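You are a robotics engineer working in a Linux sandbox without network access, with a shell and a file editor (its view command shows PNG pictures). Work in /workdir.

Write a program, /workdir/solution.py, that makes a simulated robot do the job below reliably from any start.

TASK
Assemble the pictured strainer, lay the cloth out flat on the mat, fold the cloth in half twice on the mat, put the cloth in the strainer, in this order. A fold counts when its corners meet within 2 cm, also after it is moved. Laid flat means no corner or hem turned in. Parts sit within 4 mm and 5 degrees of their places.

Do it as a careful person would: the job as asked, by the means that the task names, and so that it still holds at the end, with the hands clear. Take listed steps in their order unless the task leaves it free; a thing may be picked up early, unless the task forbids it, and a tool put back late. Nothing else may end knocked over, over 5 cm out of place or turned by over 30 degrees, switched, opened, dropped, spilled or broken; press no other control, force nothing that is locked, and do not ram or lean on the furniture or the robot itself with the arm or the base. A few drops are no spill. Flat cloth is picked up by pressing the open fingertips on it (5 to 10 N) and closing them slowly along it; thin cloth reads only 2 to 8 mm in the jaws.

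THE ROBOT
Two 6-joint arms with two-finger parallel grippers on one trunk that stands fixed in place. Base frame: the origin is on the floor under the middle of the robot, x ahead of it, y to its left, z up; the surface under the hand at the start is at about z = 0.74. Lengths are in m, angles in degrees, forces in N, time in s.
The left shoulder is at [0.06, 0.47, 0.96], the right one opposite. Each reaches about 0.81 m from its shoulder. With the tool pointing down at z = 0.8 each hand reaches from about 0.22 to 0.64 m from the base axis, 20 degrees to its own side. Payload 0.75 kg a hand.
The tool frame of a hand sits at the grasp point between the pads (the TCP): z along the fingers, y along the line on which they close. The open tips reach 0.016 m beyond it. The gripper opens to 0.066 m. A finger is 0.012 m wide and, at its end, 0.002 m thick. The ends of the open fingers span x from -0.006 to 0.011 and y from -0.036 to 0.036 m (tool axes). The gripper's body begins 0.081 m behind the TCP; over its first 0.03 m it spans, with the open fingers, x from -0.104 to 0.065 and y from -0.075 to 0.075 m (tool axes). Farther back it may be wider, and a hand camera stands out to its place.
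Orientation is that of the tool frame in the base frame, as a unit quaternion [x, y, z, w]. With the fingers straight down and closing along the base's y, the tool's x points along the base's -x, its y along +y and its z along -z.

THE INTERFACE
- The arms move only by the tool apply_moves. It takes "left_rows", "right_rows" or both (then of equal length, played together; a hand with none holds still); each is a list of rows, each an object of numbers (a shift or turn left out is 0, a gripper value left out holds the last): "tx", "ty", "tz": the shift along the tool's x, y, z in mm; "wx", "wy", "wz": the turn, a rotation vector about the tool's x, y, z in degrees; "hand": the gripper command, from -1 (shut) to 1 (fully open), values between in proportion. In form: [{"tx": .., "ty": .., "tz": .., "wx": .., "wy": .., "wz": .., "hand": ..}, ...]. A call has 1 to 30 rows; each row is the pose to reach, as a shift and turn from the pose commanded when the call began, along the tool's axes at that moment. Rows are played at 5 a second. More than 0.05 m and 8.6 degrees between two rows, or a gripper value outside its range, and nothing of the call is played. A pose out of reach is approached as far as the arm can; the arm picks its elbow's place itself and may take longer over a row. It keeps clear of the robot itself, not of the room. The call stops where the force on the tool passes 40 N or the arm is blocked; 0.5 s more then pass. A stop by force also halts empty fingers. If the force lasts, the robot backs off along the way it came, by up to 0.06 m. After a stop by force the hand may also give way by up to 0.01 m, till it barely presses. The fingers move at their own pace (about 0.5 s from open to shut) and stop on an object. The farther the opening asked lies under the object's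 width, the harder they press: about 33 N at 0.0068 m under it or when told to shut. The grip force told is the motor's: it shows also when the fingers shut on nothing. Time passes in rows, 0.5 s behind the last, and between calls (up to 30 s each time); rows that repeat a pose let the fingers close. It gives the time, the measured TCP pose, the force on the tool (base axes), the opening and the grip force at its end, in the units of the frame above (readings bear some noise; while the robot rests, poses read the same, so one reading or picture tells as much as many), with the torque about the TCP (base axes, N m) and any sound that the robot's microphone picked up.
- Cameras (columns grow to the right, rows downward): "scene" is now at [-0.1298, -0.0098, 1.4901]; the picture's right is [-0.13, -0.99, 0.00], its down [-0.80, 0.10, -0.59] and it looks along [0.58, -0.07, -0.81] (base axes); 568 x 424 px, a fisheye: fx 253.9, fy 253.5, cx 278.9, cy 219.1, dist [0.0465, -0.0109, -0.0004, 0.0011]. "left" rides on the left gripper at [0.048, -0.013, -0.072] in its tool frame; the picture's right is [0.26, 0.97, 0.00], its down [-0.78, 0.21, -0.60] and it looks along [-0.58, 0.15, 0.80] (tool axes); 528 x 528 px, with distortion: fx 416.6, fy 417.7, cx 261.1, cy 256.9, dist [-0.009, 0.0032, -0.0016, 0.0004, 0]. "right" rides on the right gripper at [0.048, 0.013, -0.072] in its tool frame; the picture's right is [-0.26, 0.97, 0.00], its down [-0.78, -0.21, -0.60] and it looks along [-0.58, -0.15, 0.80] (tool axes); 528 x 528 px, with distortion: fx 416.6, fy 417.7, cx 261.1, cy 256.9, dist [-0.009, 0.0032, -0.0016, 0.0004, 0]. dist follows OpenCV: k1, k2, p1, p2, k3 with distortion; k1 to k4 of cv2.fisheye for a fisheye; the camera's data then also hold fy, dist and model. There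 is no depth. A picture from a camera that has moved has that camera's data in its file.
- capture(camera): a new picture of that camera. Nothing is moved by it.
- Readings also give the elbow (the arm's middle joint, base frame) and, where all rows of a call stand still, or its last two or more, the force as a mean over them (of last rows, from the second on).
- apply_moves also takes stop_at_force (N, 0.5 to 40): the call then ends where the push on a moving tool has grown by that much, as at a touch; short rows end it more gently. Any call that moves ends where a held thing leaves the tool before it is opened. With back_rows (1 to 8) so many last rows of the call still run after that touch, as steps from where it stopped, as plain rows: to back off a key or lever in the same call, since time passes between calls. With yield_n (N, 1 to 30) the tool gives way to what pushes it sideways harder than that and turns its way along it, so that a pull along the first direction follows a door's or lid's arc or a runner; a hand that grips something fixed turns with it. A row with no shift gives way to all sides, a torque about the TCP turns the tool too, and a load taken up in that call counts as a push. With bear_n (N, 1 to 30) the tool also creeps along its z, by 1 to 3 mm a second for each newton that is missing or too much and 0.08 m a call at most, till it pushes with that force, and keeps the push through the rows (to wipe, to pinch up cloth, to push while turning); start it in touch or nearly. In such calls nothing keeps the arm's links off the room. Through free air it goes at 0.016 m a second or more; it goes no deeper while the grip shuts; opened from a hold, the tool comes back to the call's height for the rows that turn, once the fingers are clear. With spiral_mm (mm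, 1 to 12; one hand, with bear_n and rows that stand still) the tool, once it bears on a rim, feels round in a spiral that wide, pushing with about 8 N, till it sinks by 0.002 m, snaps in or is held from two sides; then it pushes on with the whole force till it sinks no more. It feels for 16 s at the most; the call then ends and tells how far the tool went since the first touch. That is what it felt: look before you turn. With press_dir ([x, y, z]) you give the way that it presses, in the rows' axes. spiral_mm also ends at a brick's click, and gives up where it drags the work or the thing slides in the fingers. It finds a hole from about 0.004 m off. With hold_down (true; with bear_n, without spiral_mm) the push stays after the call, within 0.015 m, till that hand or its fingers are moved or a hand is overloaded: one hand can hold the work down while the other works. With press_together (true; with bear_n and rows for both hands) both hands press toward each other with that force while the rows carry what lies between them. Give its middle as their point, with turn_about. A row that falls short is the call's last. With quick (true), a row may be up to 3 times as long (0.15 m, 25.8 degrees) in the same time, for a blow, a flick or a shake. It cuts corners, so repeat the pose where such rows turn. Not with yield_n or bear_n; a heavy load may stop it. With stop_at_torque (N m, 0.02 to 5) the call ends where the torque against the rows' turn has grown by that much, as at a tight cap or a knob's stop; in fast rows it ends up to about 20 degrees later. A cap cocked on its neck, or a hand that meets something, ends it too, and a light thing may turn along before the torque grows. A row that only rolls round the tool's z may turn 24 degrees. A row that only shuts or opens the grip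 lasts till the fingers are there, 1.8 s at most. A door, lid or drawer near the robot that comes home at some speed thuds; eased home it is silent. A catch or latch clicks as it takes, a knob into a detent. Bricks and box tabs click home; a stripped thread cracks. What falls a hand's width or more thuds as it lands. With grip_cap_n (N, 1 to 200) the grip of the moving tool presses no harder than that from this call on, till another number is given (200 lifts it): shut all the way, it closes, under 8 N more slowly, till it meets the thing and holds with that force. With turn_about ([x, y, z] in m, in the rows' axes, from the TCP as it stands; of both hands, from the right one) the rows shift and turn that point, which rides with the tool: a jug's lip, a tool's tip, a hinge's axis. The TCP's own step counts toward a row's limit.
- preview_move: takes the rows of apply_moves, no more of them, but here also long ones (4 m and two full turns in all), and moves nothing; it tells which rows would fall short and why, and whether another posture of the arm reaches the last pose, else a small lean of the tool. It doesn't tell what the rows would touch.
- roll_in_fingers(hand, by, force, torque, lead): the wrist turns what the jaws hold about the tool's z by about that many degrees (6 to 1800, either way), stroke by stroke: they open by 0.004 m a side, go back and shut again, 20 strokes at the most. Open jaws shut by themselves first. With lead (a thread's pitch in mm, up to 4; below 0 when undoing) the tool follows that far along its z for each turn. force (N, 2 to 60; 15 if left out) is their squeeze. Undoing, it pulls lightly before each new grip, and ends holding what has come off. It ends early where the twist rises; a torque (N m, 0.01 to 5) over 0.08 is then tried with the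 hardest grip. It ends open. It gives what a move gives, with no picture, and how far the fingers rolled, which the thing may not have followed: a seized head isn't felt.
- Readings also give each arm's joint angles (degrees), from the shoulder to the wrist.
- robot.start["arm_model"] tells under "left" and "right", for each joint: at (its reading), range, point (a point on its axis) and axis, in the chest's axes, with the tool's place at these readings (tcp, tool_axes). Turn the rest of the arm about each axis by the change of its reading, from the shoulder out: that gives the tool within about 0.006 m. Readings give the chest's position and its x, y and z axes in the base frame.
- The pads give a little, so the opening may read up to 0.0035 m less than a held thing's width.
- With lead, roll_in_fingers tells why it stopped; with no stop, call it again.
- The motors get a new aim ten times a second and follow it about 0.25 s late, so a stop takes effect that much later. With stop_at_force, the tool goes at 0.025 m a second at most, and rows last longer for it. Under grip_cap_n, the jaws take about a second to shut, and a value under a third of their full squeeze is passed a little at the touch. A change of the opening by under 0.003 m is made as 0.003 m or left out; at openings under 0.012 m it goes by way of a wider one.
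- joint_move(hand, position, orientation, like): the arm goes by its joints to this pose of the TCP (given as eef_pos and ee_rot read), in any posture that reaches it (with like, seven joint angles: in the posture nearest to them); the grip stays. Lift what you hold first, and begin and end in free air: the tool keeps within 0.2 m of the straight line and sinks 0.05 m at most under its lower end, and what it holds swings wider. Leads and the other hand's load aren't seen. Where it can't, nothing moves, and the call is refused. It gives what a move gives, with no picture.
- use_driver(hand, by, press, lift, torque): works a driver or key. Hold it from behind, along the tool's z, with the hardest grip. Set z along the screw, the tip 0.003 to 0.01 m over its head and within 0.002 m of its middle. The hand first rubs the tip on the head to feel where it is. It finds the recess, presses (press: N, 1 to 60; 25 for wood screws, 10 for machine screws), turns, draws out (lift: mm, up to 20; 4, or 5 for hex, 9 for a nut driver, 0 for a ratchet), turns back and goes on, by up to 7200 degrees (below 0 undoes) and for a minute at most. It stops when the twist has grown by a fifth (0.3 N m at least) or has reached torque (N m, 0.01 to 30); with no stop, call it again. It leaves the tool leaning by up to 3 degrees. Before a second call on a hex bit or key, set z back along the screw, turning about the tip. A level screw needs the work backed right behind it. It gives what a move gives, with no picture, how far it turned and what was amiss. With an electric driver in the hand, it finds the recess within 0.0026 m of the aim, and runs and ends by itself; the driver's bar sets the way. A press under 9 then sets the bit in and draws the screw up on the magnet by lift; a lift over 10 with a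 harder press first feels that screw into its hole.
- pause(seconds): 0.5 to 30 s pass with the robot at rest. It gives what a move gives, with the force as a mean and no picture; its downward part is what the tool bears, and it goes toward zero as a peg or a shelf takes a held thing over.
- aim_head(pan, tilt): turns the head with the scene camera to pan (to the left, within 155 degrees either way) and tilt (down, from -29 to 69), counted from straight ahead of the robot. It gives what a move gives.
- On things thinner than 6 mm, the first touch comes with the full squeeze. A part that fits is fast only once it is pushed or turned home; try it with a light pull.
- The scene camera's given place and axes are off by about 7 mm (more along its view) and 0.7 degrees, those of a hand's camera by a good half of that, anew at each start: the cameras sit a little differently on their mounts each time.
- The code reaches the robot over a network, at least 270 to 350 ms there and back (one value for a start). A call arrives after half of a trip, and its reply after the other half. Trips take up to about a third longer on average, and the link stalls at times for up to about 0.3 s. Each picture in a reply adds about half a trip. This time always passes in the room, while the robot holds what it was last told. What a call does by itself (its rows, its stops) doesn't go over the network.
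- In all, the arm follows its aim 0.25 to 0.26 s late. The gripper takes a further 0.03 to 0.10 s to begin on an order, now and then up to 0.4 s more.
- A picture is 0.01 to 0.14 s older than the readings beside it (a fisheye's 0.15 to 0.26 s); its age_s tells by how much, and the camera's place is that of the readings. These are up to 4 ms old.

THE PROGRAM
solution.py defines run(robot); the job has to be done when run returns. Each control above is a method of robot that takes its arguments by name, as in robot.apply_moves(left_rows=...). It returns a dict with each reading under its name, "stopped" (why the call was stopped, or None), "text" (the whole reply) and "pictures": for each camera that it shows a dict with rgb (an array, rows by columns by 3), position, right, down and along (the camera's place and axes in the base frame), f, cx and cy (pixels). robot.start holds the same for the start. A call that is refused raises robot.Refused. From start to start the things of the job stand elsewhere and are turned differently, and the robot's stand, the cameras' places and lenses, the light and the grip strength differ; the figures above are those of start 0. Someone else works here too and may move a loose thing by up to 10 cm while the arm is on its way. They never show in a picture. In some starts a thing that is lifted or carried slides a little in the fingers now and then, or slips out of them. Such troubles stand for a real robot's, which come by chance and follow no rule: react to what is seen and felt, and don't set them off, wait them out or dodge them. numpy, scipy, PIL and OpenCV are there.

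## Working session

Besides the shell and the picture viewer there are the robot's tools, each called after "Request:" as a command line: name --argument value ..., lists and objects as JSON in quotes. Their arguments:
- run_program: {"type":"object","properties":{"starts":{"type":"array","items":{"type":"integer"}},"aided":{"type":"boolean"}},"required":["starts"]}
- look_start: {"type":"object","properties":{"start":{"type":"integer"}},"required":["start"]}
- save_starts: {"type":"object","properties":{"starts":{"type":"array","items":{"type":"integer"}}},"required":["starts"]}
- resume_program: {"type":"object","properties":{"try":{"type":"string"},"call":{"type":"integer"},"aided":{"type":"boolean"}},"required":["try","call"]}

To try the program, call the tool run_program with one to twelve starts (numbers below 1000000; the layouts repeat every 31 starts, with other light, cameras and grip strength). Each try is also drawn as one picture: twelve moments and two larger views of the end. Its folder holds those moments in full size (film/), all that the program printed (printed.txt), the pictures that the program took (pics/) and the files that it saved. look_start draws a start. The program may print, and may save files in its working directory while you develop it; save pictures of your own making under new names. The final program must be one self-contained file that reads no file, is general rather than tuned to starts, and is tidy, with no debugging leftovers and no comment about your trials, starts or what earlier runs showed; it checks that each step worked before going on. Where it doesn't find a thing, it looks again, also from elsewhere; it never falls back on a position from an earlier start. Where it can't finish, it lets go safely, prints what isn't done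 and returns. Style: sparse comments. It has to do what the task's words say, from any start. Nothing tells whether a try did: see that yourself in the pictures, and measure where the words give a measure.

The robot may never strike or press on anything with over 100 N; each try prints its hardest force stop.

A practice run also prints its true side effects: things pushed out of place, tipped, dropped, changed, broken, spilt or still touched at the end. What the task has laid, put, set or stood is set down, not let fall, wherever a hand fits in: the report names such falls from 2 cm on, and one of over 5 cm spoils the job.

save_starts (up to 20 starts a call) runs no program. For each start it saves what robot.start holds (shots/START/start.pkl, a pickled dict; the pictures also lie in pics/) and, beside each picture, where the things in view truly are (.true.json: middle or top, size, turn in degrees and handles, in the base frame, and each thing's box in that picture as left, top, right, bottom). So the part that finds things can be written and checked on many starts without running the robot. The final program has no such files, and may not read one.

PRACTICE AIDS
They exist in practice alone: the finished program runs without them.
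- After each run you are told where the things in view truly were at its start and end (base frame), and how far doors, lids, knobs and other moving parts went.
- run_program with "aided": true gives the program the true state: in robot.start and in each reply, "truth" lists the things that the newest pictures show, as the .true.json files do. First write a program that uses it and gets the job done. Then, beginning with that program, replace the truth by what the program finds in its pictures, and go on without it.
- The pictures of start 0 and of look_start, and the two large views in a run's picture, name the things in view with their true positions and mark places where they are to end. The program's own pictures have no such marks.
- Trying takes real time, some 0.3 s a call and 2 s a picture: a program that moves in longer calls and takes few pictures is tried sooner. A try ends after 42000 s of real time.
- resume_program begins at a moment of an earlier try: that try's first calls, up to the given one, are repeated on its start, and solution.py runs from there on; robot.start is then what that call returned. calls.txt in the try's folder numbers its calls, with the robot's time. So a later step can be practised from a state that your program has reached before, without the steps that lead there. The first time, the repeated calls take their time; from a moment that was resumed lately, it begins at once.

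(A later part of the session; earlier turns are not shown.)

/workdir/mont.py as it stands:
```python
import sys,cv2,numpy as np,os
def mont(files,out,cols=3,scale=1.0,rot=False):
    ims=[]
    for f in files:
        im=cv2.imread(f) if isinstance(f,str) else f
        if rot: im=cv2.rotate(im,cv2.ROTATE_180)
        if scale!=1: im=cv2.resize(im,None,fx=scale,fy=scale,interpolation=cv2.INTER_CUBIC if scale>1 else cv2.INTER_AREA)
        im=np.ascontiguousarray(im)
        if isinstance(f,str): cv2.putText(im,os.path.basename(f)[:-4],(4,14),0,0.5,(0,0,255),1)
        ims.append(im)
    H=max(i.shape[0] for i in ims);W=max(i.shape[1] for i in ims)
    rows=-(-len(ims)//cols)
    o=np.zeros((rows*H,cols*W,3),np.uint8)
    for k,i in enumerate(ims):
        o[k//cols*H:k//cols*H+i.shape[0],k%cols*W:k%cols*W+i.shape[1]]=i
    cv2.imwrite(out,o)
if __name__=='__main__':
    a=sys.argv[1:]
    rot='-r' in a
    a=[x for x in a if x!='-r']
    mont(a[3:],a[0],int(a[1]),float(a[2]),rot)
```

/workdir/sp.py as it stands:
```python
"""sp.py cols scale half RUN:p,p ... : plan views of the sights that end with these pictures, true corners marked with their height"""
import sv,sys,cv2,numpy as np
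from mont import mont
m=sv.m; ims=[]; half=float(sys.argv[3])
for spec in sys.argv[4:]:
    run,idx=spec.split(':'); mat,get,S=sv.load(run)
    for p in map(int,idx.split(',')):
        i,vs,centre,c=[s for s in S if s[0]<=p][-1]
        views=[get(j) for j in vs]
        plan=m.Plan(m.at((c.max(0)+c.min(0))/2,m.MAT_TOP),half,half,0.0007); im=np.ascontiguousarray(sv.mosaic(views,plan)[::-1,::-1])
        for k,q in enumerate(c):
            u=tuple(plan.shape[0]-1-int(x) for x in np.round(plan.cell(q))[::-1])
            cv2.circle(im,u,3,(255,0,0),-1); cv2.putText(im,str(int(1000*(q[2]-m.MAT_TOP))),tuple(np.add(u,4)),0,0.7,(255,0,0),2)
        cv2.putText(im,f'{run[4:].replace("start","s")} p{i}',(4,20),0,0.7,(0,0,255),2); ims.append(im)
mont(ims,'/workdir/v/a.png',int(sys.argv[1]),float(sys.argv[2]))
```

View /workdir/v/a.png

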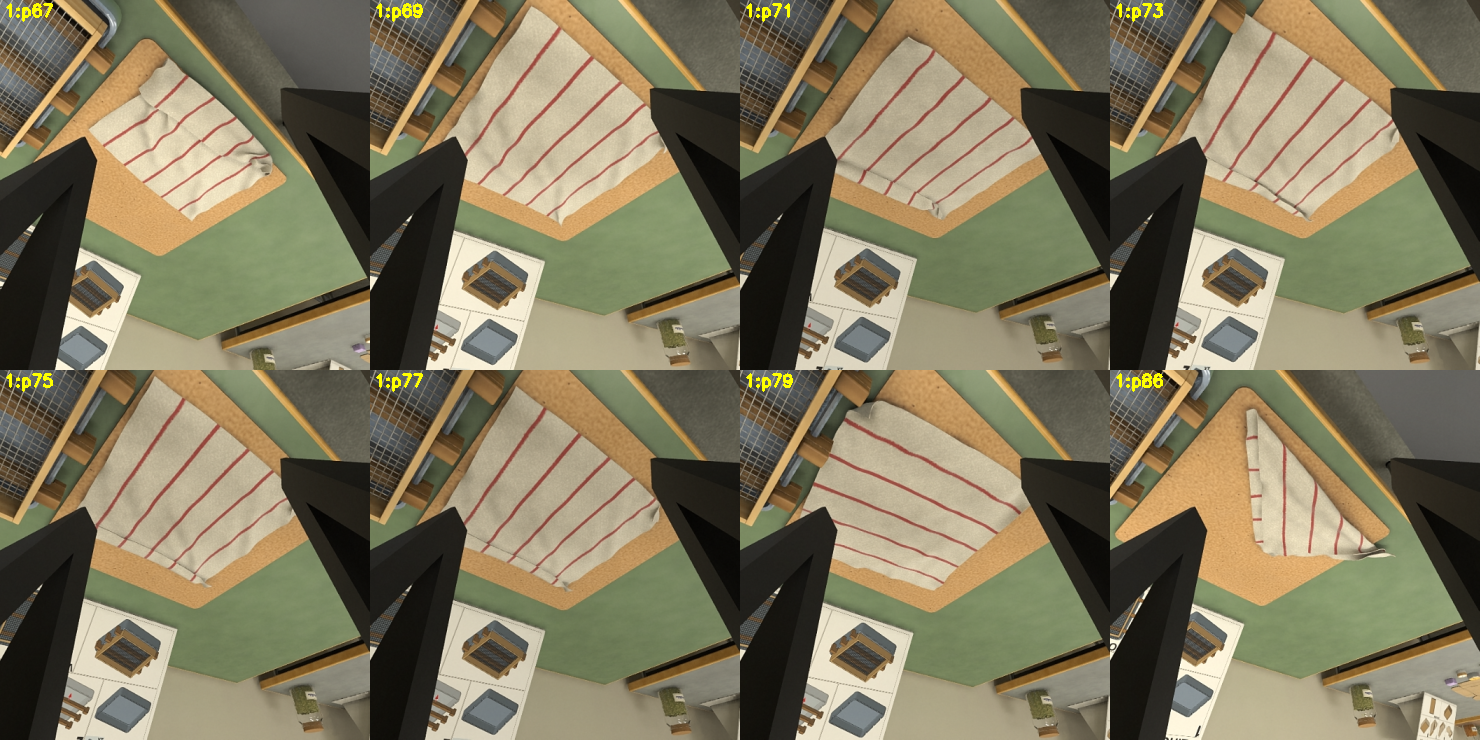

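```bash
cd /workdir && awk '/ASSEMBLED/{f=1} f' runs/034_start1/dbg.txt | grep -vE "pressed|^ |Trace" | cut -c1-170 | sed -n 1,150p
```

```text
[231 370s p51] ASSEMBLED
[236 376s p54] STATE open 0.31 top 0.799 [[682, 367, -2], [648, 271, -3], [534, 236, -3], [577, 369, 30]] sides [102 120 143 110]
[236 376s p54] area 0.3305
[236 376s p54] STEP open_out
[236 376s p54] CORNER left [0.6847 0.4673 0.741 ] 1.6185 off 2 2.8044 False
[243 390s p54] pinched [('left', 0.0022, array([ 1.7, -3.2,  5.1]))] [42]
[249 412s p55] kite open 0.39 top 0.773 [[422, 233, 20], [472, 48, 1], [408, 10, 20], [442, 142, 1]] sides [193  76 137  95]
[249 412s p55] tip 1.8221 [0.4597 0.1614] off 17 0.1936
[249 412s p55] tip 7.4795 [0.3338 0.1326] off 77 0.2347
[255 436s p56] kite open 0.45 top 0.772 [[434, 254, 19], [408, 72, 1], [284, -80, 1], [379, 97, 1]] sides [185 196 201 167]
[255 436s p56] tip 2.7421 [0.3477 0.0806] off 88 0.2795
[261 447s p56] pinched [('right', 0.0022, array([1.4, 1.9, 2.5]))] [32]
[266 455s p56] stretched 0.2845 [2.2, 2.2]
[266 455s p56] taut open 0.15 top 1.023 [[465, 141, 260], [443, -77, 168], [440, -201, 176], [425, 30, 75]] sides [238 124 253 219]
[268 459s p56] curtain open 0.13 top 1.035 [[610, 138, 276], [589, -81, 179], [560, -192, 172], [569, 36, 80]] sides [240 116 246 225]
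[268 459s p56] [2.2, 2.2]
[271 470s p56] DONE run True [15.5, 16.3]
[278 478s p60] STATE open 0.59 top 0.772 [[304, 150, 28], [400, -89, 2], [377, -204, -3], [422, 40, 2]] sides [258 117 248 163]
[278 478s p60] area 0.6112
[278 478s p60] STEP lay_by_corners
[278 478s p60] hem inf [42, 2] [3, 2] False far
[278 478s p60] TROUBLE Failed('no two corners of the cloth are in reach') ['lay_by_corners']
[278 478s p60] DONE run False [65.9, 65.9]
[282 485s p62] STATE open 0.59 top 0.772 [[304, 150, 28], [400, -89, 2], [377, -204, -3], [422, 40, 2]] sides [258 117 248 163]
[282 485s p62] area 0.611
[282 485s p62] STEP open_out
[282 485s p62] CORNER left [0.4601 0.1565 0.745 ] 2.1127 off 41 0.561 False
[290 509s p62] pinched [('left', 0.0081, array([ 1.4, -2.5,  3.2]))] [42]
[295 527s p63] kite open 0.27 top 0.784 [[393, 135, 35], [330, 156, 9], [366, 41, 4], [409, 265, 9]] sides [ 71 121 228 134]
[295 527s p63] tip 3.393 [0.3204 0.1811] off 59 0.197
[301 543s p63] pinched [('right', 0.0048, array([ 0.1, -1.3,  4.3]))] [32]
[305 550s p63] stretched 0.1943 [3.0, 2.2]
[305 550s p63] taut open 0.1 top 1.019 [[486, 132, 71], [416, -109, 83], [438, -120, 220], [439, 112, 260]] sides [251 139 235 196]
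[307 554s p63] curtain open 0.11 top 1.037 [[671, 76, 90], [603, -138, 100], [623, -137, 233], [594, 92, 272]] sides [224 134 234 198]
[307 554s p63] [3.0, 2.2]
[310 566s p63] DONE run True [16.3, 15.5]
[318 575s p67] STATE open 0.7 top 0.78 [[481, 125, 8], [449, -147, 1], [341, -136, 4], [285, 99, 9]] sides [274 109 241 198]
[318 575s p67] area 0.7222
[318 575s p67] STEP lay_by_corners
[318 575s p67] hem 1.6047 [5, 0] [0, 1] True far
[326 594s p67] pinched [('left', 0.0022, array([-2.9, -2.6,  1.9])), ('right', 0.0019, array([-1.3,  2.3,  1.9]))] [32, 32]
[330 602s p67] curtain open 0.09 top 1.034 [[302, 111, 290], [305, -154, 282], [324, -159, 30], [280, 82, 69]] sides [265 253 248 224]
[330 602s p67] [2.2, 1.9]
[334 616s p67] DONE run True [39.6, 39.6]
[338 623s p69] STATE open 0.97 top 0.767 [[574, 112, 15], [571, -156, 1], [308, -167, 1], [332, 91, 23]] sides [268 263 261 243]
[338 623s p69] area 1.013
[338 623s p69] square? 1.013 [275. 272. 269. 272.] 0.0226
[338 623s p69] STEP lay_by_corners
[338 623s p69] hem 10.5423 [2, 2] [2, 1] True near
[338 623s p69] hem 10.5082 [2, 2] [1, 2] True far
[338 623s p69] hem 2.0563 [10, 2] [3, 2] True near
[344 648s p69] pinched [('left', 0.0026, array([-1.5, -0.7,  1.8])), ('right', 0.0022, array([ 1.5, -0.2,  1.4]))] [32, 32]
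[348 656s p69] curtain open 0.11 top 1.036 [[327, 138, 55], [305, -130, 35], [303, -154, 279], [303, 88, 290]] sides [270 245 242 241]
[348 656s p69] [2.6, 2.2]
[352 670s p69] DONE run True [30.3, 30.0]
[355 675s p71] STATE open 0.84 top 0.766 [[326, 129, 1], [329, -144, 11], [543, -152, 3], [546, 97, 22]] sides [273 214 250 223]
[355 675s p71] area 0.9102
[355 675s p71] STEP lay_by_corners
[355 675s p71] hem 1.9313 [0, 3] [0, 1] True near
[362 695s p71] pinched [('left', 0.0026, array([ 0.6, -1.9,  1.8])), ('right', 0.0022, array([-1.2, -1.3,  1.5]))] [40, 40]
[366 702s p71] curtain open 0.1 top 1.031 [[300, 114, 269], [289, -157, 261], [317, -166, 43], [303, 93, 53]] sides [271 220 260 217]
[366 702s p71] [2.6, 2.2]
[370 716s p71] DONE run True [30.0, 30.0]
[374 722s p73] STATE open 0.88 top 0.769 [[540, 112, 24], [532, -155, 9], [332, -184, 1], [336, 73, 16]] sides [268 202 257 208]
[374 722s p73] area 0.943
[374 722s p73] STEP lay_by_corners
[374 722s p73] hem 13.4881 [36, 5] [1, 2] True far
[374 722s p73] hem 11.8661 [5, 36] [2, 1] True near
[374 722s p73] hem 5.5496 [29, 36] [0, 1] True far
[381 759s p73] pinched [('left', 0.0074, array([0.8, 2. , 1.9])), ('right', 0.0022, array([ 4.9, -0.9,  8.9]))] [40, 40]
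[385 768s p73] curtain open 0.16 top 1.043 [[299, 102, 299], [287, -149, 263], [312, -165, 36], [289, 90, 56]] sides [254 229 257 244]
[385 768s p73] [1.9, 2.2]
[389 781s p73] DONE run True [40.3, 40.0]
[392 786s p75] STATE open 0.88 top 0.764 [[526, 116, 20], [533, -153, 12], [314, -170, 1], [333, 85, 17]] sides [269 220 257 195]
[392 786s p75] area 0.9283
[392 786s p75] STEP lay_by_corners
[392 786s p75] hem 9.9661 [0, 30] [2, 1] True near
[392 786s p75] hem 10.747 [30, 0] [1, 2] True far
[392 786s p75] hem 5.155 [24, 30] [0, 1] True far
[399 813s p75] pinched [('left', 0.0022, array([-0.2, -0.7,  1.8])), ('right', 0.0022, array([-0.2,  3.8,  3.5]))] [32, 32]
[403 821s p75] curtain open 0.12 top 1.05 [[301, 115, 306], [281, -152, 278], [303, -154, 48], [274, 95, 81]] sides [269 231 253 227]
[403 821s p75] [2.2, 2.2]
[407 836s p75] DONE run True [40.3, 40.0]
[411 840s p77] STATE open 0.88 top 0.763 [[542, 112, 19], [536, -150, 13], [326, -171, 1], [345, 85, 17]] sides [262 211 258 199]
[411 840s p77] area 0.9348
[411 840s p77] STEP lay_by_corners
[411 840s p77] hem 11.6361 [1, 35] [2, 1] True near
[411 840s p77] hem 13.2391 [35, 1] [1, 2] True far
[411 840s p77] hem inf [23, 35] [0, 1] True far
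[418 877s p77] pinched [('left', 0.0019, array([-0.2,  1.9,  4.5])), ('right', 0.0, array([-1.1,  0.6,  3.1]))] [32, 32]
[424 886s p77] pinched [('right', 0.0019, array([-2.8,  1.7,  2.7]))] [44]
[428 895s p77] curtain open 0.2 top 1.038 [[264, 79, 57], [306, 106, 286], [312, -153, 257], [273, -148, 78]] sides [234 261 183 228]
[428 895s p77] [1.9, 1.9]
[432 908s p77] DONE run True [39.6, 40.0]
[436 913s p79] STATE open 0.96 top 0.763 [[297, 67, 19], [562, 114, 1], [598, -153, 2], [355, -171, 17]] sides [270 269 244 244]
[436 913s p79] area 1.0092
[436 913s p79] square? 1.0092 [268. 270. 274. 275.] 0.0201
[436 913s p79] STEP open_out
[436 913s p79] CORNER left [0.2964 0.1704 0.745 ] 1.4079 off 3 0.0824 False
[442 929s p79] pinched [('left', 0.0015, array([-1.7,  1.3,  0.1]))] [42]
[447 947s p80] kite open 0.36 top 0.782 [[414, 264, 35], [428, 70, 9], [490, -56, 8], [359, 43, 1]] sides [196 141 165 230]
[447 947s p80] tip 6.1529 [0.5222 0.0725] off 42 0.2964
[453 971s p81] kite open 0.28 top 0.784 [[407, 253, 35], [399, 43, 16], [424, -15, 7], [486, 48, 17]] sides [211  64  88 220]
[453 971s p81] tip 7.1101 [0.4947 0.1549] off 11 0.2098
[459 994s p82] kite open 0.31 top 0.783 [[407, 259, 33], [435, 58, 14], [426, -34, 8], [452, 25, 39]] sides [204  93  72 239]
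[459 994s p82] tip 7.0064 [0.5106 0.1153] off 58 0.2523
[459 994s p82] tip 7.4557 [0.4324 0.0882] off 22 0.2628
[466 1007s p82] pinched [('right', 0.0019, array([-4.3,  1.6,  3.6]))] [32]
[478 1023s p82] stretched 0.3555 [1.5, 1.9]
[478 1023s p82] taut open 0.22 top 1.028 [[443, 178, 284], [492, 12, 131], [441, -193, 279], [472, 8, 128]] sides [231 258 253 233]
[480 1026s p82] curtain open 0.22 top 0.99 [[540, 212, 246], [592, 44, 89], [539, -157, 238], [576, 41, 88]] sides [235 256 251 236]
[480 1026s p82] [1.5, 1.9]
[483 1037s p82] DONE run True [16.6, 16.6]
[489 1043s p86] STATE open 0.47 top 0.768 [[303, 211, 24], [472, 39, 10], [301, -153, 10], [460, 42, 1]] sides [241 257 252 231]
[489 1043s p86] area 0.4762
[489 1043s p86] STEP open_out
[489 1043s p86] CORNER left [0.3174 0.3126 0.745 ] 4.681 off 14 0.1976 False
[496 1065s p86] pinched [('left', 0.0022, array([0.3, 0.4, 0.6]))] [42]
[501 1084s p87] kite open 0.4 top 0.794 [[413, 279, 43], [520, 61, 1], [367, -84, 11], [473, 89, 13]] sides [246 210 202 201]
[501 1084s p87] tip 5.0105 [0.4957 0.1645] off 24 0.2013
[507 1107s p88] kite open 0.37 top 0.79 [[388, 260, 42], [518, 122, 1], [346, -58, 10], [472, 137, 7]] sides [194 248 232 153]
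[507 1107s p88] tip 5.5544 [0.4075 0.1099] off 91 0.2412
[513 1131s p89] kite open 0.34 top 0.792 [[398, 278, 40], [519, 95, 1], [376, -80, 11], [455, 101, 6]] sides [223 226 197 189]
[513 1131s p89] tip 5.3602 [0.437  0.0904] off 92 0.2609
[520 1145s p89] pinched [('right', 0.0022, array([0. , 1.4, 3.5]))] [32]
[527 1155s p89] stretched 0.2909 [2.2, 2.2]
[527 1155s p89] taut open 0.24 top 1.042 [[434, 157, 298], [486, -41, 176], [384, -205, 270], [457, -33, 175]] sides [239 215 210 228]
[529 1159s p89] curtain open 0.2 top 1.041 [[567, 166, 293], [611, -33, 177], [524, -195, 237], [592, -27, 177]] sides [234 194 192 226]
[529 1159s p89] [2.2, 2.2]
[532 1170s p89] DONE run True [16.3, 15.9]
[538 1176s p93] STATE open 0.4 top 0.771 [[308, 172, 15], [406, -45, 1], [225, -185, 7], [394, -34, 11]] sides [238 230 227 223]
[538 1176s p93] area 0.4084
[538 1176s p93] STEP open_out
[538 1176s p93] CORNER left [0.3114 0.2728 0.745 ] 3.3574 off 3 0.2386 False
[544 1201s p93] pinched [('left', 0.0015, array([-2.3,  0. ,  0.6]))] [42]
[549 1219s p94] kite open 0.34 top 0.783 [[416, 267, 26], [468, 62, 1], [349, -107, 13], [458, 67, 4]] sides [213 206 205 206]
[549 1219s p94] tip 7.0297 [0.3814 0.0215] off 42 0.3313
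[555 1243s p95] kite open 0.36 top 0.781 [[401, 253, 27], [447, 111, 1], [375, -80, 10], [379, 83, 15]] sides [152 204 163 172]
[555 1243s p95] tip 6.8144 [0.4087 0.0626] off 53 0.2883
[561 1267s p96] kite open 0.38 top 0.78 [[406, 263, 26], [483, 80, 2], [359, -95, 10], [412, 85, 5]] sides [200 214 187 179]
[561 1267s p96] tip 6.4987 [0.3964 0.0454] off 54 0.3061
[566 1278s p96] pinched [('right', 0.0026, array([-3.4,  0.6,  2.7]))] [32]
[572 1287s p96] stretched 0.3245 [1.5, 2.6]
[572 1287s p96] taut open 0.18 top 1.031 [[441, 165, 280], [453, -32, 152], [431, -206, 285], [440, -20, 156]] sides [235 220 227 223]
[574 1291s p96] curtain open 0.18 top 1.006 [[557, 186, 258], [571, -14, 133], [539, -181, 254], [559, 0, 135]] sides [236 209 218 223]
[574 1291s p96] [1.5, 2.6]
[577 1301s p96] DONE run True [15.5, 15.9]
[583 1308s p100] STATE open 0.42 top 0.768 [[318, 189, 2], [413, -4, 6], [283, -193, 8], [409, 1, 12]] sides [215 230 232 209]
[583 1308s p100] area 0.4202
[583 1308s p100] STEP open_out
```

```bash
cd /workdir && for s in 2 4; do echo "=== $s"; awk '/ASSEMBLED/{f=1} f' runs/034_start$s/dbg.txt | grep -E "STEP|STATE|square\?|SQUARED|FLAT|folded\?|AGAIN|Z (seen|laid|released|clamped|lifted)|TROUBLE|diagonal|marked| hem [0-9].*(near|far)" | grep -vE "hem (1[0-9]|[89])\." | cut -c1-165 | sed -e 's/top 0\.[0-9]* //' ; done
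```

```text
=== 2
[218 356s p50] STATE open 0.27 [[645, 373, -3], [645, 283, 0], [536, 179, -2], [582, 333, 18]] sides [ 90 151 163  77]
[218 356s p50] STEP open_out
[262 458s p56] STATE open 0.53 [[298, 202, 8], [440, -11, 13], [283, -175, 1], [435, 26, 2]] sides [256 227 252 223]
[262 458s p56] STEP open_out
[310 583s p63] STATE open 0.77 [[495, 29, 4], [549, -79, 1], [301, -134, 15], [278, 94, 14]] sides [121 254 229 226]
[310 583s p63] STEP lay_by_corners
[310 583s p63] hem 6.1162 [2, 8] [1, 2] True far
[310 583s p63] hem 4.7863 [8, 2] [2, 1] True near
[310 583s p63] hem 5.237 [82, 2] [0, 1] False far
[334 653s p65] STATE open 0.8 [[541, 15, 3], [576, -113, 1], [319, -138, 15], [343, 90, 6]] sides [132 258 230 212]
[334 653s p65] STEP lay_by_corners
[334 653s p65] hem 4.5805 [6, 4] [2, 1] True near
[334 653s p65] hem 7.7971 [4, 6] [1, 2] True far
[354 724s p67] STATE open 0.94 [[316, -153, 4], [560, -132, 18], [590, 116, 11], [341, 79, 1]] sides [245 250 252 234]
[354 724s p67] square? 1.0188 [272. 271. 274. 279.] 0.0263
[354 724s p67] STEP lay_by_corners
[354 724s p67] hem 1.5874 [21, 1] [3, 0] True near
[354 724s p67] hem 5.0954 [1, 25] [0, 1] True near
[373 792s p69] STATE open 0.98 [[558, -144, 4], [288, -102, 1], [316, 164, 3], [546, 94, 9]] sides [274 268 241 238]
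[373 792s p69] square? 1.0449 [273. 274. 280. 277.] 0.0243
[373 792s p69] STEP lay_by_corners
[373 792s p69] hem 1.4221 [2, 4] [2, 1] True near
[392 839s p71] STATE open 0.95 [[315, -177, 1], [559, -149, 15], [557, 113, 14], [299, 96, 1]] sides [246 262 259 273]
[392 839s p71] square? 1.0294 [272. 274. 278. 272.] 0.0113
[392 839s p71] STEP square_up
[392 839s p71] diagonal 0 -0.0004 0
[400 858s p71] STEP square_up
[400 858s p71] diagonal 1 0.0004 0
[413 884s p73] SQUARED open 0.97 [[315, -176, 1], [572, -151, 20], [565, 114, 14], [299, 100, 1]] sides [259 265 267 276]
[413 884s p73] square? 1.0472 [273. 274. 277. 277.] 0.0083
[413 884s p73] square? 1.0472 [273. 274. 277. 277.] 0.0083
[413 884s p73] FLAT open 0.97 [[315, -176, 1], [572, -151, 20], [565, 114, 14], [299, 100, 1]] sides [259 265 267 276]
[413 884s p73] STEP find_strainer
[416 889s p74] STEP fold_once
[416 889s p74] marked open 0.97 [[315, -176, 1], [572, -151, 20], [565, 114, 14], [299, 100, 1]] sides [259 265 267 276]
[425 911s p74] Z lifted held [-24, -14, -14] free [-10, -7, -4] h-f [1, -267, 1] h [36, -152] z [39, 35, 31, 45] most 278 [2.2, 2.2]
[432 928s p76] Z seen held [1, -8, 5] free [1, -3, 2] h-f [0, -274, 2] h [67, -155] z [1, 3, 6, 1] most 279 [65.5, 65.9]
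[432 928s p76] folded? 1 0.5354 [276. 141. 275. 137.] 0.0103
[432 928s p76] STEP turn_strip
[451 980s p78] Z seen held [-8, -2, 4] free [-2, -1, 2] h-f [-271, -33, -3] h [-33, 87] z [1, 3, 1, -3] most 277 [65.9, 65.9]
[451 980s p78] folded? 1 0.5283 [138. 271. 140. 279.] 0.0063
[451 980s p78] STEP fold_again
[490 1030s p79] Z clamped held [-5, 24, 16] free [-2, -1, 2] h-f [-262, -41, 19] h [-24, 79] z [1, 3, 29, 13] most 268 [3.2, 2.5]
[495 1041s p80] Z laid held [-2, 23, 16] free [-2, -1, 2] h-f [-10, -12, 26] h [234, 107] z [1, 3, 36, 20] most 37 [3.6, 2.5]
[499 1047s p81] Z released held [11, 16, -18] free [-1, -1, 2] h-f [-8, 1, 12] h [237, 120] z [1, 3, 5, 23] most 27 [15.8, 15.8]
[504 1055s p83] Z seen held [11, 16, -18] free [-1, -1, 2] h-f [-8, 1, 12] h [237, 120] z [1, 3, 5, 23] most 27 [65.9, 65.9]
[504 1055s p83] folded? 1 0.2781 [140. 137. 151. 139.] 0.0123
[504 1055s p83] STEP pat
[517 1080s p85] Z seen held [10, 4, -18] free [-2, -1, 2] h-f [-7, 7, 11] h [236, 127] z [1, 3, 4, 22] most 25 [65.9, 65.9]
[517 1080s p85] folded? 2 0.2815 [140. 140. 154. 138.] 0.0133
[517 1080s p85] AGAIN 0
[517 1080s p85] STATE open 0.28 [[524, 130, 4], [514, 125, 22], [527, 121, 1], [525, 120, 3]] sides [21 25  3 10]
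[517 1080s p85] STEP open_out
[572 1223s p92] STATE open 0.39 [[317, 107, 29], [299, 118, 16], [361, -76, 5], [391, -112, 2]] sides [ 25 203  47 232]
[572 1223s p92] STEP open_out
[619 1347s p97] STATE open 0.35 [[314, -185, 14], [339, -84, 19], [352, 149, 21], [368, 41, 4]] sides [104 233 110 233]
[619 1347s p97] STEP open_out
[661 1447s p103] STATE open 0.52 [[308, 139, 1], [387, -83, 7], [334, -205, 19], [433, 23, 1]] sides [235 134 249 170]
[661 1447s p103] STEP lay_by_corners
[661 1447s p103] hem 6.2911 [17, 10] [3, 2] True far
[661 1447s p103] hem 6.7266 [2, 17] [0, 3] False far
[679 1497s p105] STATE open 0.9 [[321, 107, 15], [341, -143, 6], [577, -144, 18], [570, 95, 3]] sides [251 236 240 250]
[679 1497s p105] STEP lay_by_corners
[679 1497s p105] hem 6.5416 [23, 2] [3, 0] True near
[679 1497s p105] hem 5.4069 [23, 16] [3, 2] True far
[698 1554s p107] STATE open 0.93 [[308, 107, 10], [329, -148, 6], [570, -146, 24], [561, 98, 2]] sides [256 242 245 253]
[698 1554s p107] square? 0.9937 [272. 275. 259. 268.] 0.0173
=== 4
[196 323s p49] STATE open 0.28 [[682, 384, -3], [677, 283, -3], [566, 249, -3], [618, 357, 21]] sides [101 116 122  73]
[196 323s p49] STEP open_out
[246 447s p56] STATE open 0.44 [[297, 201, 21], [407, -8, 3], [276, -177, -1], [402, 20, 1]] sides [236 214 234 210]
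[246 447s p56] STEP open_out
[290 569s p61] STATE open 0.53 [[337, -195, 9], [444, 52, 11], [304, 113, 15], [394, -56, 18]] sides [269 152 191 151]
[290 569s p61] STEP lay_by_corners
[290 569s p61] hem 2.5929 [4, 4] [1, 0] True far
[309 613s p63] STATE open 0.97 [[566, -148, 15], [558, 110, 10], [284, 108, 4], [302, -163, 1]] sides [258 274 272 265]
[309 613s p63] square? 1.0307 [268. 266. 281. 278.] 0.0106
[309 613s p63] STEP square_up
[309 613s p63] diagonal 0 -0.0084 0
[319 635s p63] STEP square_up
[319 635s p63] diagonal 1 0.0084 0.0154
[333 660s p65] SQUARED open 1.0 [[560, -166, 9], [554, 105, 10], [280, 102, 1], [290, -173, 1]] sides [271 274 275 270]
[333 660s p65] square? 1.0595 [271. 274. 284. 277.] 0.0068
[333 660s p65] square? 1.0595 [271. 274. 284. 277.] 0.0068
[333 660s p65] FLAT open 1.0 [[560, -166, 9], [554, 105, 10], [280, 102, 1], [290, -173, 1]] sides [271 274 275 270]
[333 660s p65] STEP find_strainer
[335 664s p66] STEP fold_once
[335 664s p66] marked open 1.0 [[560, -166, 9], [554, 105, 10], [280, 102, 1], [290, -173, 1]] sides [271 274 275 270]
[344 686s p66] Z lifted held [-14, 10, -14] free [-36, 17, -2] h-f [-7, -270, 14] h [12, -158] z [37, 35, 43, 57] most 285 [2.2, 2.2]
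[351 704s p68] Z seen held [-18, 12, -3] free [3, 13, 2] h-f [13, -274, 0] h [78, -162] z [1, 3, 1, 4] most 286 [65.5, 65.5]
[351 704s p68] folded? 1 0.5539 [285. 143. 283. 142.] 0.0157
[351 704s p68] AGAIN 0
[351 704s p68] STATE open 0.51 [[363, -169, 4], [339, 105, 1], [342, 118, 3], [345, -156, 1]] sides [274  13 274  22]
[351 704s p68] STEP open_out
[391 788s p73] STATE open 0.59 [[341, -203, -3], [430, -66, 10], [303, 171, 25], [491, 11, 13]] sides [164 269 247 262]
[391 788s p73] STEP open_out
[431 868s p78] STATE open 0.39 [[265, 122, 34], [382, 61, 1], [314, -142, 21], [417, 80, 1]] sides [136 216 246 161]
[431 868s p78] STEP open_out
[478 990s p83] STATE open 0.3 [[257, 108, -3], [300, -37, 7], [302, -135, 20], [361, 88, 9]] sides [152  99 231 107]
[478 990s p83] STEP open_out
[523 1110s p88] STATE open 0.55 [[502, -14, 4], [313, 94, 5], [310, -17, 5], [325, -148, 11]] sides [217 111 132 222]
[523 1110s p88] STEP lay_by_corners
[523 1110s p88] hem 7.1161 [66, 3] [1, 0] False far
[545 1161s p90] STATE open 0.78 [[557, -105, 1], [508, 121, 16], [296, 117, 5], [299, -104, 1]] sides [231 212 221 258]
[545 1161s p90] STEP lay_by_corners
[545 1161s p90] hem 2.9076 [3, 7] [3, 0] True near
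[545 1161s p90] hem 7.1179 [7, 3] [0, 3] True far
[566 1215s p92] STATE open 0.94 [[563, -152, 19], [302, -141, 1], [307, 130, 1], [562, 118, 14]] sides [262 271 256 270]
[566 1215s p92] square? 1.0339 [264. 277. 284. 272.] 0.0057
[566 1215s p92] STEP square_up
[566 1215s p92] diagonal 0 -0.0085 0
[576 1237s p92] STEP square_up
[576 1237s p92] diagonal 1 0.0085 0.0155
[589 1262s p94] SQUARED open 0.96 [[560, -161, 16], [289, -157, 1], [299, 115, 1], [561, 111, 15]] sides [271 272 262 272]
[589 1262s p94] square? 1.0533 [268. 281. 283. 269.] 0.0092
[589 1262s p94] square? 1.0533 [268. 281. 283. 269.] 0.0092
[589 1262s p94] FLAT open 0.96 [[560, -161, 16], [289, -157, 1], [299, 115, 1], [561, 111, 15]] sides [271 272 262 272]
[589 1262s p94] STEP find_strainer
[591 1266s p95] STEP fold_once
[591 1266s p95] marked open 0.96 [[560, -161, 16], [289, -157, 1], [299, 115, 1], [561, 111, 15]] sides [271 272 262 272]
[600 1288s p95] Z lifted held [-13, 20, -27] free [-17, 13, -8] h-f [-1, -269, -1] h [35, -148] z [41, 33, 23, 50] most 285 [2.2, 2.1]
[607 1305s p97] Z seen held [-32, 16, -3] free [4, 13, 2] h-f [0, -275, 0] h [63, -153] z [1, 3, 1, 4] most 289 [65.7, 65.9]
[607 1305s p97] folded? 1 0.5676 [286. 152. 279. 137.] 0.0155
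[607 1305s p97] AGAIN 0.001
[607 1305s p97] STATE open 0.53 [[355, -161, 4], [323, -145, 1], [340, 128, 3], [336, 115, 1]] sides [ 36 273  14 277]
[607 1305s p97] STEP open_out
[640 1377s p100] STATE open 0.49 [[296, -202, 8], [423, 3, 26], [310, 187, 8], [437, -20, 16]] sides [242 216 243 231]
[640 1377s p100] STEP open_out
[682 1478s p106] STATE open 0.49 [[360, -198, -3], [358, -65, 3], [288, 151, 1], [466, 32, 15]] sides [133 227 214 254]
[682 1478s p106] STEP lay_by_corners
[682 1478s p106] hem 5.7114 [6, 7] [3, 0] True far
[701 1529s p108] STATE open 0.93 [[569, -161, 3], [318, -167, 1], [286, 102, 5], [555, 111, 13]] sides [251 271 269 273]
[701 1529s p108] square? 1.002 [266. 252. 278. 282.] 0.0114
```

```bash
cd /workdir && grep -n "def " exp/mat_033.py | head -50; grep -n -A28 "def fold_once" exp/mat_033.py src_v033/*.py | cut -c1-220 | head -70; for s in 2 4 15; do grep -A3 "marked" runs/034_start$s/dbg.txt | cut -c1-330; done
```

```text
3:def zlog(work, tag):
15:def fold_once(self, sight):
37:def sideways(arm, point, roll, lean, pitch, skew=0):
43:def side_route(self, arm, points, rolls, leans, skews, joints):
60:def creep(self, routes, step, **options):
72:def lower_tip(arm):
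80:def clamp_job(self, arm, rim):
94:def clamp(self, jobs):
98:    def log(tag, i):
118:def unclamp(self, routes):
130:def fold_again(self, sight):
171:def pat(self, sight, corner):
180:def slide_job(self, arm, spot, place, swing, yaw):
196:def slide(self, spot, place, swing):
223:def bring(self, sight, corner, way, place):
229:def stow_clamped(self, sight, place):
259:def stow(self, sight, place, corner):
exp/mat_033.py:15:def fold_once(self, sight):
exp/mat_033.py-16-    rig, V = self.rig, VARIANT
exp/mat_033.py-17-    quad = sight.rectangle()[0]
exp/mat_033.py-18-    ends = (quad[0] + quad[3]) / 2, (quad[1] + quad[2]) / 2
exp/mat_033.py-19-    along = unit(ends[0] - ends[1])
exp/mat_033.py-20-    pinches = {arm: Pinch(end - along * arm.side * 0.025, heading(along) + 90, 0.04) for arm, end in zip(rig.arms, ends)}
exp/mat_033.py-21-    half = norm(ends[0] - ends[1]) / 2 - 0.025
exp/mat_033.py-22-    crease = np.clip(self.middle[1] - 0.06, -0.07, 0.02)
exp/mat_033.py-23-    self.folded = at([self.edge - V['overhang'] + SIDE / 2, crease + SIDE / 4], MAT_TOP)
exp/mat_033.py-24-    first, last = min(crease + 0.12, 0.07), crease + PLEAT
exp/mat_033.py-25-    x = 0.025 - V['overhang']
exp/mat_033.py-26-    marks = [(90, 0.062, 0, 0.16), (90, -0.038, 0, 0.145), (90, -0.038, 0, 0.085)] + [
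exp/mat_033.py-27-        [(75, -0.011, 0, 0.085), (55, 0.009, 0.15, 0.07), (35, 0.014, 0.4, 0.05), (15, x + 0.007, 0.7, 0.03), (3, x, 0.9, 0.02), (3, x, 1, 0.013)],
exp/mat_033.py-28-        [(90, 0.054, 0, 0.085), (75, 0.094, 0, 0.05), (50, 0.094, 0.2, 0.03), (25, 0.054, 0.55, 0.022), (7, x + 0.007, 0.9, 0.018), (3, x, 1, 0.013)]][V['turn']]
exp/mat_033.py-29-    path = [np.array([self.edge + x, first + (last - first) * share, TABLE + z]) + toward(way) * half for way, x, share, z in marks]
exp/mat_033.py-30-    swings = wrap(90 - heading(along)) + np.array(marks)[:, 0] - 90
exp/mat_033.py-31-    return self.fold(self.hang_job(pinches, path, toward(-90), swings), 'sweep')
exp/mat_033.py-32-
exp/mat_033.py-33-
exp/mat_033.py-34-ATTITUDES = np.array(list(itertools.product(range(10, 61, 5), range(-20, 41, 5), range(-30, 41, 5))), float)
exp/mat_033.py-35-
exp/mat_033.py-36-
exp/mat_033.py-37-def sideways(arm, point, roll, lean, pitch, skew=0):
exp/mat_033.py-38-    """The pose of a hand that reaches in from its side, with the fingers above each other, rolled over away from the robot."""
exp/mat_033.py-39-    R = spin(-arm.side * skew) @ tool_down(0, lean, -90 * arm.side) @ turn(-UP * arm.side * np.radians(roll)) @ turn([0, np.radians(pitch), 0])
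exp/mat_033.py-40-    return pose(point - R[:, 2] * TIP, R)
exp/mat_033.py-41-
exp/mat_033.py-42-
exp/mat_033.py-43-def side_route(self, arm, points, rolls, leans, skews, joints):
--
src_v033/75_steps.py:281:    def fold_once(self, sight):
src_v033/75_steps.py-282-        """The upper half is left a little shorter, so that the second fold can be lifted by the lower layer."""
src_v033/75_steps.py-283-        quad = sight.rectangle()[0]
src_v033/75_steps.py-284-        ends = (quad[0] + quad[3]) / 2, (quad[1] + quad[2]) / 2
src_v033/75_steps.py-285-        along = unit(ends[0] - ends[1])
src_v033/75_steps.py-286-        self.folded = self.strip
src_v033/75_steps.py-287-        return self.halve({arm: Pinch(end - along * arm.side * 0.025 + spin(90) @ along * VARIANT['margin'], heading(along) + 90, 0.04)
src_v033/75_steps.py-288-                           for arm, end in zip(self.rig.arms, ends)}, 0.085, 'sweep')
src_v033/75_steps.py-289-
src_v033/75_steps.py-290-    def fold_again(self, sight):
src_v033/75_steps.py-291-        quad = sight.quad()
src_v033/75_steps.py-292-        self.folded = at([self.strip[0], max(0.01, self.middle[1] - 0.08)], MAT_TOP)
src_v033/75_steps.py-293-        hem, crease = (quad[0] + quad[1]) / 2, (quad[2] + quad[3]) / 2
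src_v033/75_steps.py-294-        across = unit(crease - hem)
src_v033/75_steps.py-295-        bias = spin(90 * self.side) @ across * VARIANT['bias']
src_v033/75_steps.py-296-        pinches = [Pinch(crease - across * 0.017 + bias, heading(across) + 90, VARIANT['two_opening']),
src_v033/75_steps.py-297-                   Pinch(hem + across * VARIANT['touch'] + bias, heading(across) + 90, VARIANT['hem_opening'], edge=1)]
src_v033/75_steps.py-298-        return self.halve(dict(zip(self.rig.arms, pinches[::self.side])), 0.075, VARIANT['two_release'])
src_v033/75_steps.py-299-
src_v033/75_steps.py-300-    def square_up(self, sight, corners):
src_v033/75_steps.py-301-        """Press the corners of a diagonal down, and stretch it if it is the shorter one."""
src_v033/75_steps.py-302-        quad = sight.quad()
src_v033/75_steps.py-303-        lengths = norm(quad[:2] - quad[2:])
src_v033/75_steps.py-304-        near, far = sight.rectangle()[0][[corners, corners + 2]]
src_v033/75_steps.py-305-        short = (lengths[1 - corners] - lengths[corners]) / 2
src_v033/75_steps.py-306-        pull, outward = short + VARIANT['spring'] if short > 0.003 else 0, unit(near - far)
src_v033/75_steps.py-307-        dbg('diagonal', corners, short, pull)  # DBG
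src_v033/75_steps.py-308-        strokes = [Pinch(near + outward * (pull - 0.016), heading(outward), 0, pull, slack=90, press=4),
src_v033/75_steps.py-309-                   Pinch(far + outward * 0.016, heading(-outward), 0, slack=90, press=5)]
[416 889s p74] marked open 0.97 top 0.764 [[315, -176, 1], [572, -151, 20], [565, 114, 14], [299, 100, 1]] sides [259 265 267 276]
[421 902s p74] pressed [('left', array([ 0.6, -0.7,  1.5, -0.3, -0.2, -0.5]), [0.9, 0.7, 13.6], array([-0.,  1.,  0.]), 0), ('right', array([ 1.5,  0.1,  1.2,  0.1, -0.3,  0.1]), [-0.3, 0.5, 10.7], array([-0.,  1.,  0.]), 0)]
[422 904s p74] pinched [('left', 0.0022, array([-0.7, -0.9,  1.6])), ('right', 0.0022, array([-0.6,  0.3,  1. ]))] [40, 40]
[425 911s p74] Z lifted held [-24, -14, -14] free [-10, -7, -4] h-f [1, -267, 1] h [36, -152] z [39, 35, 31, 45] most 278 [2.2, 2.2]
[335 664s p66] marked open 1.0 top 0.755 [[560, -166, 9], [554, 105, 10], [280, 102, 1], [290, -173, 1]] sides [271 274 275 270]
[340 676s p66] pressed [('left', array([ 1.2,  0.6,  1.3, -0.1, -0.1,  0. ]), [0.3, -0.2, 14.1], array([-0.,  1.,  0.]), 0), ('right', array([-0.1,  1.1,  1.9,  0.2, -0.3,  0.3]), [-2.3, -2.5, 11.4], array([-0.,  1.,  0.]), 0)]
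[341 679s p66] pinched [('left', 0.0022, array([-0.1,  1.2,  1.5])), ('right', 0.0022, array([0.2, 0.3, 2.1]))] [40, 40]
[344 686s p66] Z lifted held [-14, 10, -14] free [-36, 17, -2] h-f [-7, -270, 14] h [12, -158] z [37, 35, 43, 57] most 285 [2.2, 2.2]
--
[591 1266s p95] marked open 0.96 top 0.76 [[560, -161, 16], [289, -157, 1], [299, 115, 1], [561, 111, 15]] sides [271 272 262 272]
[596 1278s p95] pressed [('left', array([ 0.6,  1.1,  1.4, -0.2, -0.3,  0. ]), [-0.6, 0.5, 10.3], array([0., 1., 0.]), 0), ('right', array([ 0.1,  0.9,  1.6, -0.1, -0.3,  0.1]), [0.1, 0.0, 13.8], array([0., 1., 0.]), 0)]
[597 1281s p95] pinched [('left', 0.0022, array([-0.2,  1.3,  1.6])), ('right', 0.0021, array([-1.3,  1.5,  2.1]))] [40, 40]
[600 1288s p95] Z lifted held [-13, 20, -27] free [-17, 13, -8] h-f [-1, -269, -1] h [35, -148] z [41, 33, 23, 50] most 285 [2.2, 2.1]
[297 566s p62] marked open 0.99 top 0.753 [[287, 141, 4], [564, 131, 7], [561, -140, 4], [288, -133, 1]] sides [277 271 273 274]
[302 580s p62] pressed [('left', array([ 0.4, -0.4,  0.9, -0.1, -0.2,  0.3]), [-1.8, 1.2, 9.7], array([-0., -1.,  0.]), 0), ('right', array([ 0.5, -0.2,  1.6,  0.1, -0.2,  0.2]), [-1.7, -1.3, 12.3], array([-0., -1.,  0.]), 0)]
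[303 588s p62] pinched [('left', 0.0023, array([-1.3,  2. ,  0.8])), ('right', 0.0027, array([-0.6, -0.2,  1.7]))] [40, 40]
[306 595s p62] Z lifted held [1, 5, -2] free [-15, 13, 0] h-f [-14, -272, 0] h [16, -138] z [30, 30, 29, 31] most 281 [2.3, 2.7]
```

```bash
cd /workdir && for s in 12 15; do echo "=== $s"; awk '/ASSEMBLED/{f=1} f' runs/034_start$s/dbg.txt | grep -E "STEP|STATE|square\?|SQUARED|FLAT|folded\?|AGAIN|Z (seen|laid|released|clamped|lifted|hung)|TROUBLE|diagonal|in sieve" | cut -c1-165 | sed -e 's/top 0\.[0-9]* //' ; done
```

```text
=== 12
[189 302s p48] STATE open 0.26 [[630, 427, -3], [618, 330, -3], [565, 252, -3], [612, 373, 18]] sides [ 98  94 132  61]
[189 302s p48] STEP open_out
[236 411s p54] STATE open 0.46 [[280, 178, 21], [332, -61, 1], [347, -199, 1], [224, -60, -41]] sides [245 139 191 252]
[236 411s p54] STEP open_out
[288 543s p61] STATE open 0.51 [[291, 201, 6], [438, -6, 6], [298, -188, 1], [473, 24, 1]] sides [254 229 275 254]
[288 543s p61] STEP lay_by_corners
[303 571s p63] STATE open 0.54 [[284, 204, 1], [441, -9, 8], [303, -186, 5], [474, 20, 1]] sides [265 224 268 264]
[303 571s p63] STEP open_out
[351 690s p70] STATE open 0.41 [[313, 216, 1], [454, 16, 27], [302, -165, 1], [424, 38, 3]] sides [246 238 237 210]
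[351 690s p70] STEP open_out
[402 817s p77] STATE open 0.44 [[303, -163, 15], [405, 50, 1], [290, 211, 12], [449, 55, 11]] sides [236 198 223 262]
[402 817s p77] STEP lay_by_corners
[422 864s p79] STATE open 0.84 [[580, -163, 16], [381, -138, 12], [314, 106, 1], [579, 93, 22]] sides [201 253 266 256]
[422 864s p79] STEP lay_by_corners
[447 917s p81] STATE open 0.78 [[310, 53, 2], [387, -176, -3], [534, -160, 5], [542, 89, 25]] sides [242 148 250 237]
[447 917s p81] STEP lay_by_corners
[468 968s p83] STATE open 0.79 [[566, -137, 20], [321, -110, 17], [327, 11, 2], [581, 92, 1]] sides [247 122 267 230]
[468 968s p83] STEP lay_by_corners
[488 1020s p85] STATE open 0.91 [[559, -141, 8], [306, -120, 17], [293, 134, 1], [544, 91, 1]] sides [254 255 255 232]
[488 1020s p85] STEP lay_by_corners
[507 1068s p87] STATE open 0.9 [[561, -143, 8], [312, -121, 17], [299, 134, 1], [550, 89, 1]] sides [250 256 255 232]
[507 1068s p87] STEP lay_by_corners
[527 1115s p89] STATE open 0.91 [[563, -140, 8], [311, -117, 17], [303, 139, 1], [551, 93, 1]] sides [253 257 253 233]
[527 1115s p89] STEP open_out
[564 1196s p92] STATE open 0.55 [[351, -205, 23], [375, -50, 1], [299, 146, 6], [446, -16, 1]] sides [159 210 219 213]
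[564 1196s p92] STEP open_out
[611 1317s p97] STATE open 0.53 [[430, -32, 20], [316, -160, 4], [482, 2, 18], [314, 150, 7]] sides [172 232 224 217]
[611 1317s p97] STEP open_out
[648 1410s p101] STATE open 0.58 [[407, -97, 7], [293, 108, 3], [463, 41, 1], [354, -198, 8]] sides [235 182 262 113]
[648 1410s p101] STEP lay_by_corners
[672 1463s p105] STATE open 0.95 [[309, -179, 10], [304, 75, 18], [563, 108, 1], [573, -152, 12]] sides [254 262 260 265]
[672 1463s p105] square? 1.0201 [270. 264. 276. 280.] 0.0165
[672 1463s p105] STEP square_up
[672 1463s p105] diagonal 1 -0.0004 0
[680 1483s p105] STEP square_up
[680 1483s p105] diagonal 0 0.0004 0
[693 1506s p107] SQUARED open 0.97 [[307, -180, 8], [294, 86, 15], [564, 108, 1], [572, -157, 14]] sides [266 271 265 266]
[693 1506s p107] square? 1.0363 [270. 267. 281. 278.] 0.0072
[693 1506s p107] square? 1.0363 [270. 267. 281. 278.] 0.0072
[693 1506s p107] FLAT open 0.97 [[307, -180, 8], [294, 86, 15], [564, 108, 1], [572, -157, 14]] sides [266 271 265 266]
=== 15
[193 336s p48] STATE open 0.32 [[651, 415, -3], [640, 318, 2], [528, 264, -3], [527, 350, 28]] sides [ 98 124  91 143]
[193 336s p48] STEP open_out
[236 431s p53] STATE open 0.54 [[282, 214, -3], [484, 47, 3], [300, -153, 1], [440, 31, 1]] sides [262 272 231 242]
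[236 431s p53] STEP lay_by_corners
[258 486s p57] STATE open 0.95 [[294, 147, 4], [568, 126, 9], [564, -137, 6], [297, -124, 1]] sides [275 263 267 271]
[258 486s p57] square? 1.0213 [274. 269. 269. 275.] 0.0069
[258 486s p57] STEP square_up
[258 486s p57] diagonal 0 -0.0047 0
[268 509s p57] STEP square_up
[268 509s p57] diagonal 1 0.0047 0.0117
[282 535s p59] SQUARED open 0.98 [[292, 146, 4], [566, 130, 8], [563, -140, 3], [291, -128, 1]] sides [274 270 272 274]
[282 535s p59] square? 1.0504 [273. 275. 278. 274.] 0.0068
[282 535s p59] STEP square_up
[282 535s p59] diagonal 1 0.0045 0.0115
[294 560s p61] SQUARED open 0.99 [[287, 141, 4], [564, 131, 7], [561, -140, 4], [288, -133, 1]] sides [277 271 273 274]
[294 560s p61] square? 1.0588 [274. 274. 279. 278.] 0.0046
[294 560s p61] square? 1.0588 [274. 274. 279. 278.] 0.0046
[294 560s p61] FLAT open 0.99 [[287, 141, 4], [564, 131, 7], [561, -140, 4], [288, -133, 1]] sides [277 271 273 274]
[294 560s p61] STEP find_strainer
[297 566s p62] STEP fold_once
[306 595s p62] Z lifted held [1, 5, -2] free [-15, 13, 0] h-f [-14, -272, 0] h [16, -138] z [30, 30, 29, 31] most 281 [2.3, 2.7]
[313 613s p64] Z seen held [-2, 6, 0] free [1, 8, 8] h-f [-1, -275, -1] h [62, -137] z [1, 9, 4, 4] most 282 [65.7, 66.1]
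[313 613s p64] folded? 1 0.5387 [278. 137. 279. 141.] 0.0071
[313 613s p64] STEP turn_strip
[335 667s p66] Z seen held [6, 4, 1] free [9, -1, 9] h-f [-269, -32, -6] h [-36, 99] z [1, 10, 0, -1] most 278 [66.1, 66.1]
[335 667s p66] folded? 1 0.5328 [137. 279. 137. 277.] 0.0137
[335 667s p66] STEP fold_again
[364 708s p67] Z clamped held [8, 9, 5] free [9, 0, 9] h-f [-266, -42, 16] h [-36, 91] z [1, 10, 24, 19] most 278 [2.7, 2.7]
[369 720s p68] Z laid held [-13, 7, 11] free [9, -2, 9] h-f [6, -17, 17] h [240, 114] z [1, 10, 28, 17] most 31 [2.7, 2.7]
[373 727s p69] Z released held [-7, 3, 3] free [9, -1, 6] h-f [8, -8, 4] h [243, 123] z [1, 7, 10, 7] most 19 [15.6, 16.3]
[378 735s p71] Z seen held [-7, 3, 3] free [9, -1, 6] h-f [8, -8, 4] h [243, 123] z [1, 7, 10, 7] most 19 [66.1, 65.7]
[378 735s p71] folded? 1 0.2706 [138. 141. 138. 141.] 0.0057
[378 735s p71] STEP pat
[389 760s p73] Z seen held [-7, 3, 2] free [8, -1, 4] h-f [8, -8, 3] h [244, 123] z [1, 5, 7, 5] most 19 [65.7, 65.7]
[389 760s p73] folded? 2 0.2676 [138. 141. 138. 140.] 0.0084
[389 760s p73] STEP find_strainer
[391 764s p74] folded? 2 0.2676 [138. 141. 138. 140.] 0.0084
[391 764s p74] STEP slide
[411 800s p76] Z seen held [5, -3, 1] free [-8, 4, 5] h-f [-5, 9, 4] h [-33, -7] z [-3, 2, 4, 3] most 18 [65.7, 65.7]
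[411 800s p76] folded? 2 0.2813 [139. 142. 141. 146.] 0.0043
[411 800s p76] STEP lift_into_sieve
[439 842s p77] Z clamped held [5, -3, 0] free [-7, 2, 1] h-f [-6, 6, -2] h [-35, 1] z [15, 16, 14, 14] most 14 [65.7, 4.2]
[443 854s p78] Z hung held [5, -3, 2] free [-8, 2, 0] h-f [-5, 6, -3] h [172, -251] z [294, 294, 292, 290] most 14 [65.7, 4.2]
[445 860s p79] Z laid held [5, -2, 2] free [-8, 2, 0] h-f [-5, 6, -3] h [43, -376] z [81, 81, 79, 77] most 14 [65.7, 4.2]
[449 866s p80] Z released held [6, -7, 0] free [-7, 2, 5] h-f [-5, 9, 3] h [41, -381] z [59, 64, 65, 65] most 18 [65.7, 15.6]
[458 877s p84] Z seen held [6, -7, 0] free [-7, 2, 5] h-f [-5, 9, 3] h [41, -381] z [59, 64, 65, 65] most 18 [65.7, 66.1]
[458 877s p84] folded? 2 0.4368 [198. 144. 200. 190.] 0.0364
[458 877s p84] in sieve 0.1007 False
```

```bash
cd /workdir && python3 sp.py 5 0.5 0.21 034_start1:60,86,93,100,106,112 034_start2:56,63,92,97,103 034_start4:56,61,73,78,83,88,100,106 034_start12:54 2>&1 | tail -3
```

```text
(no output)
```

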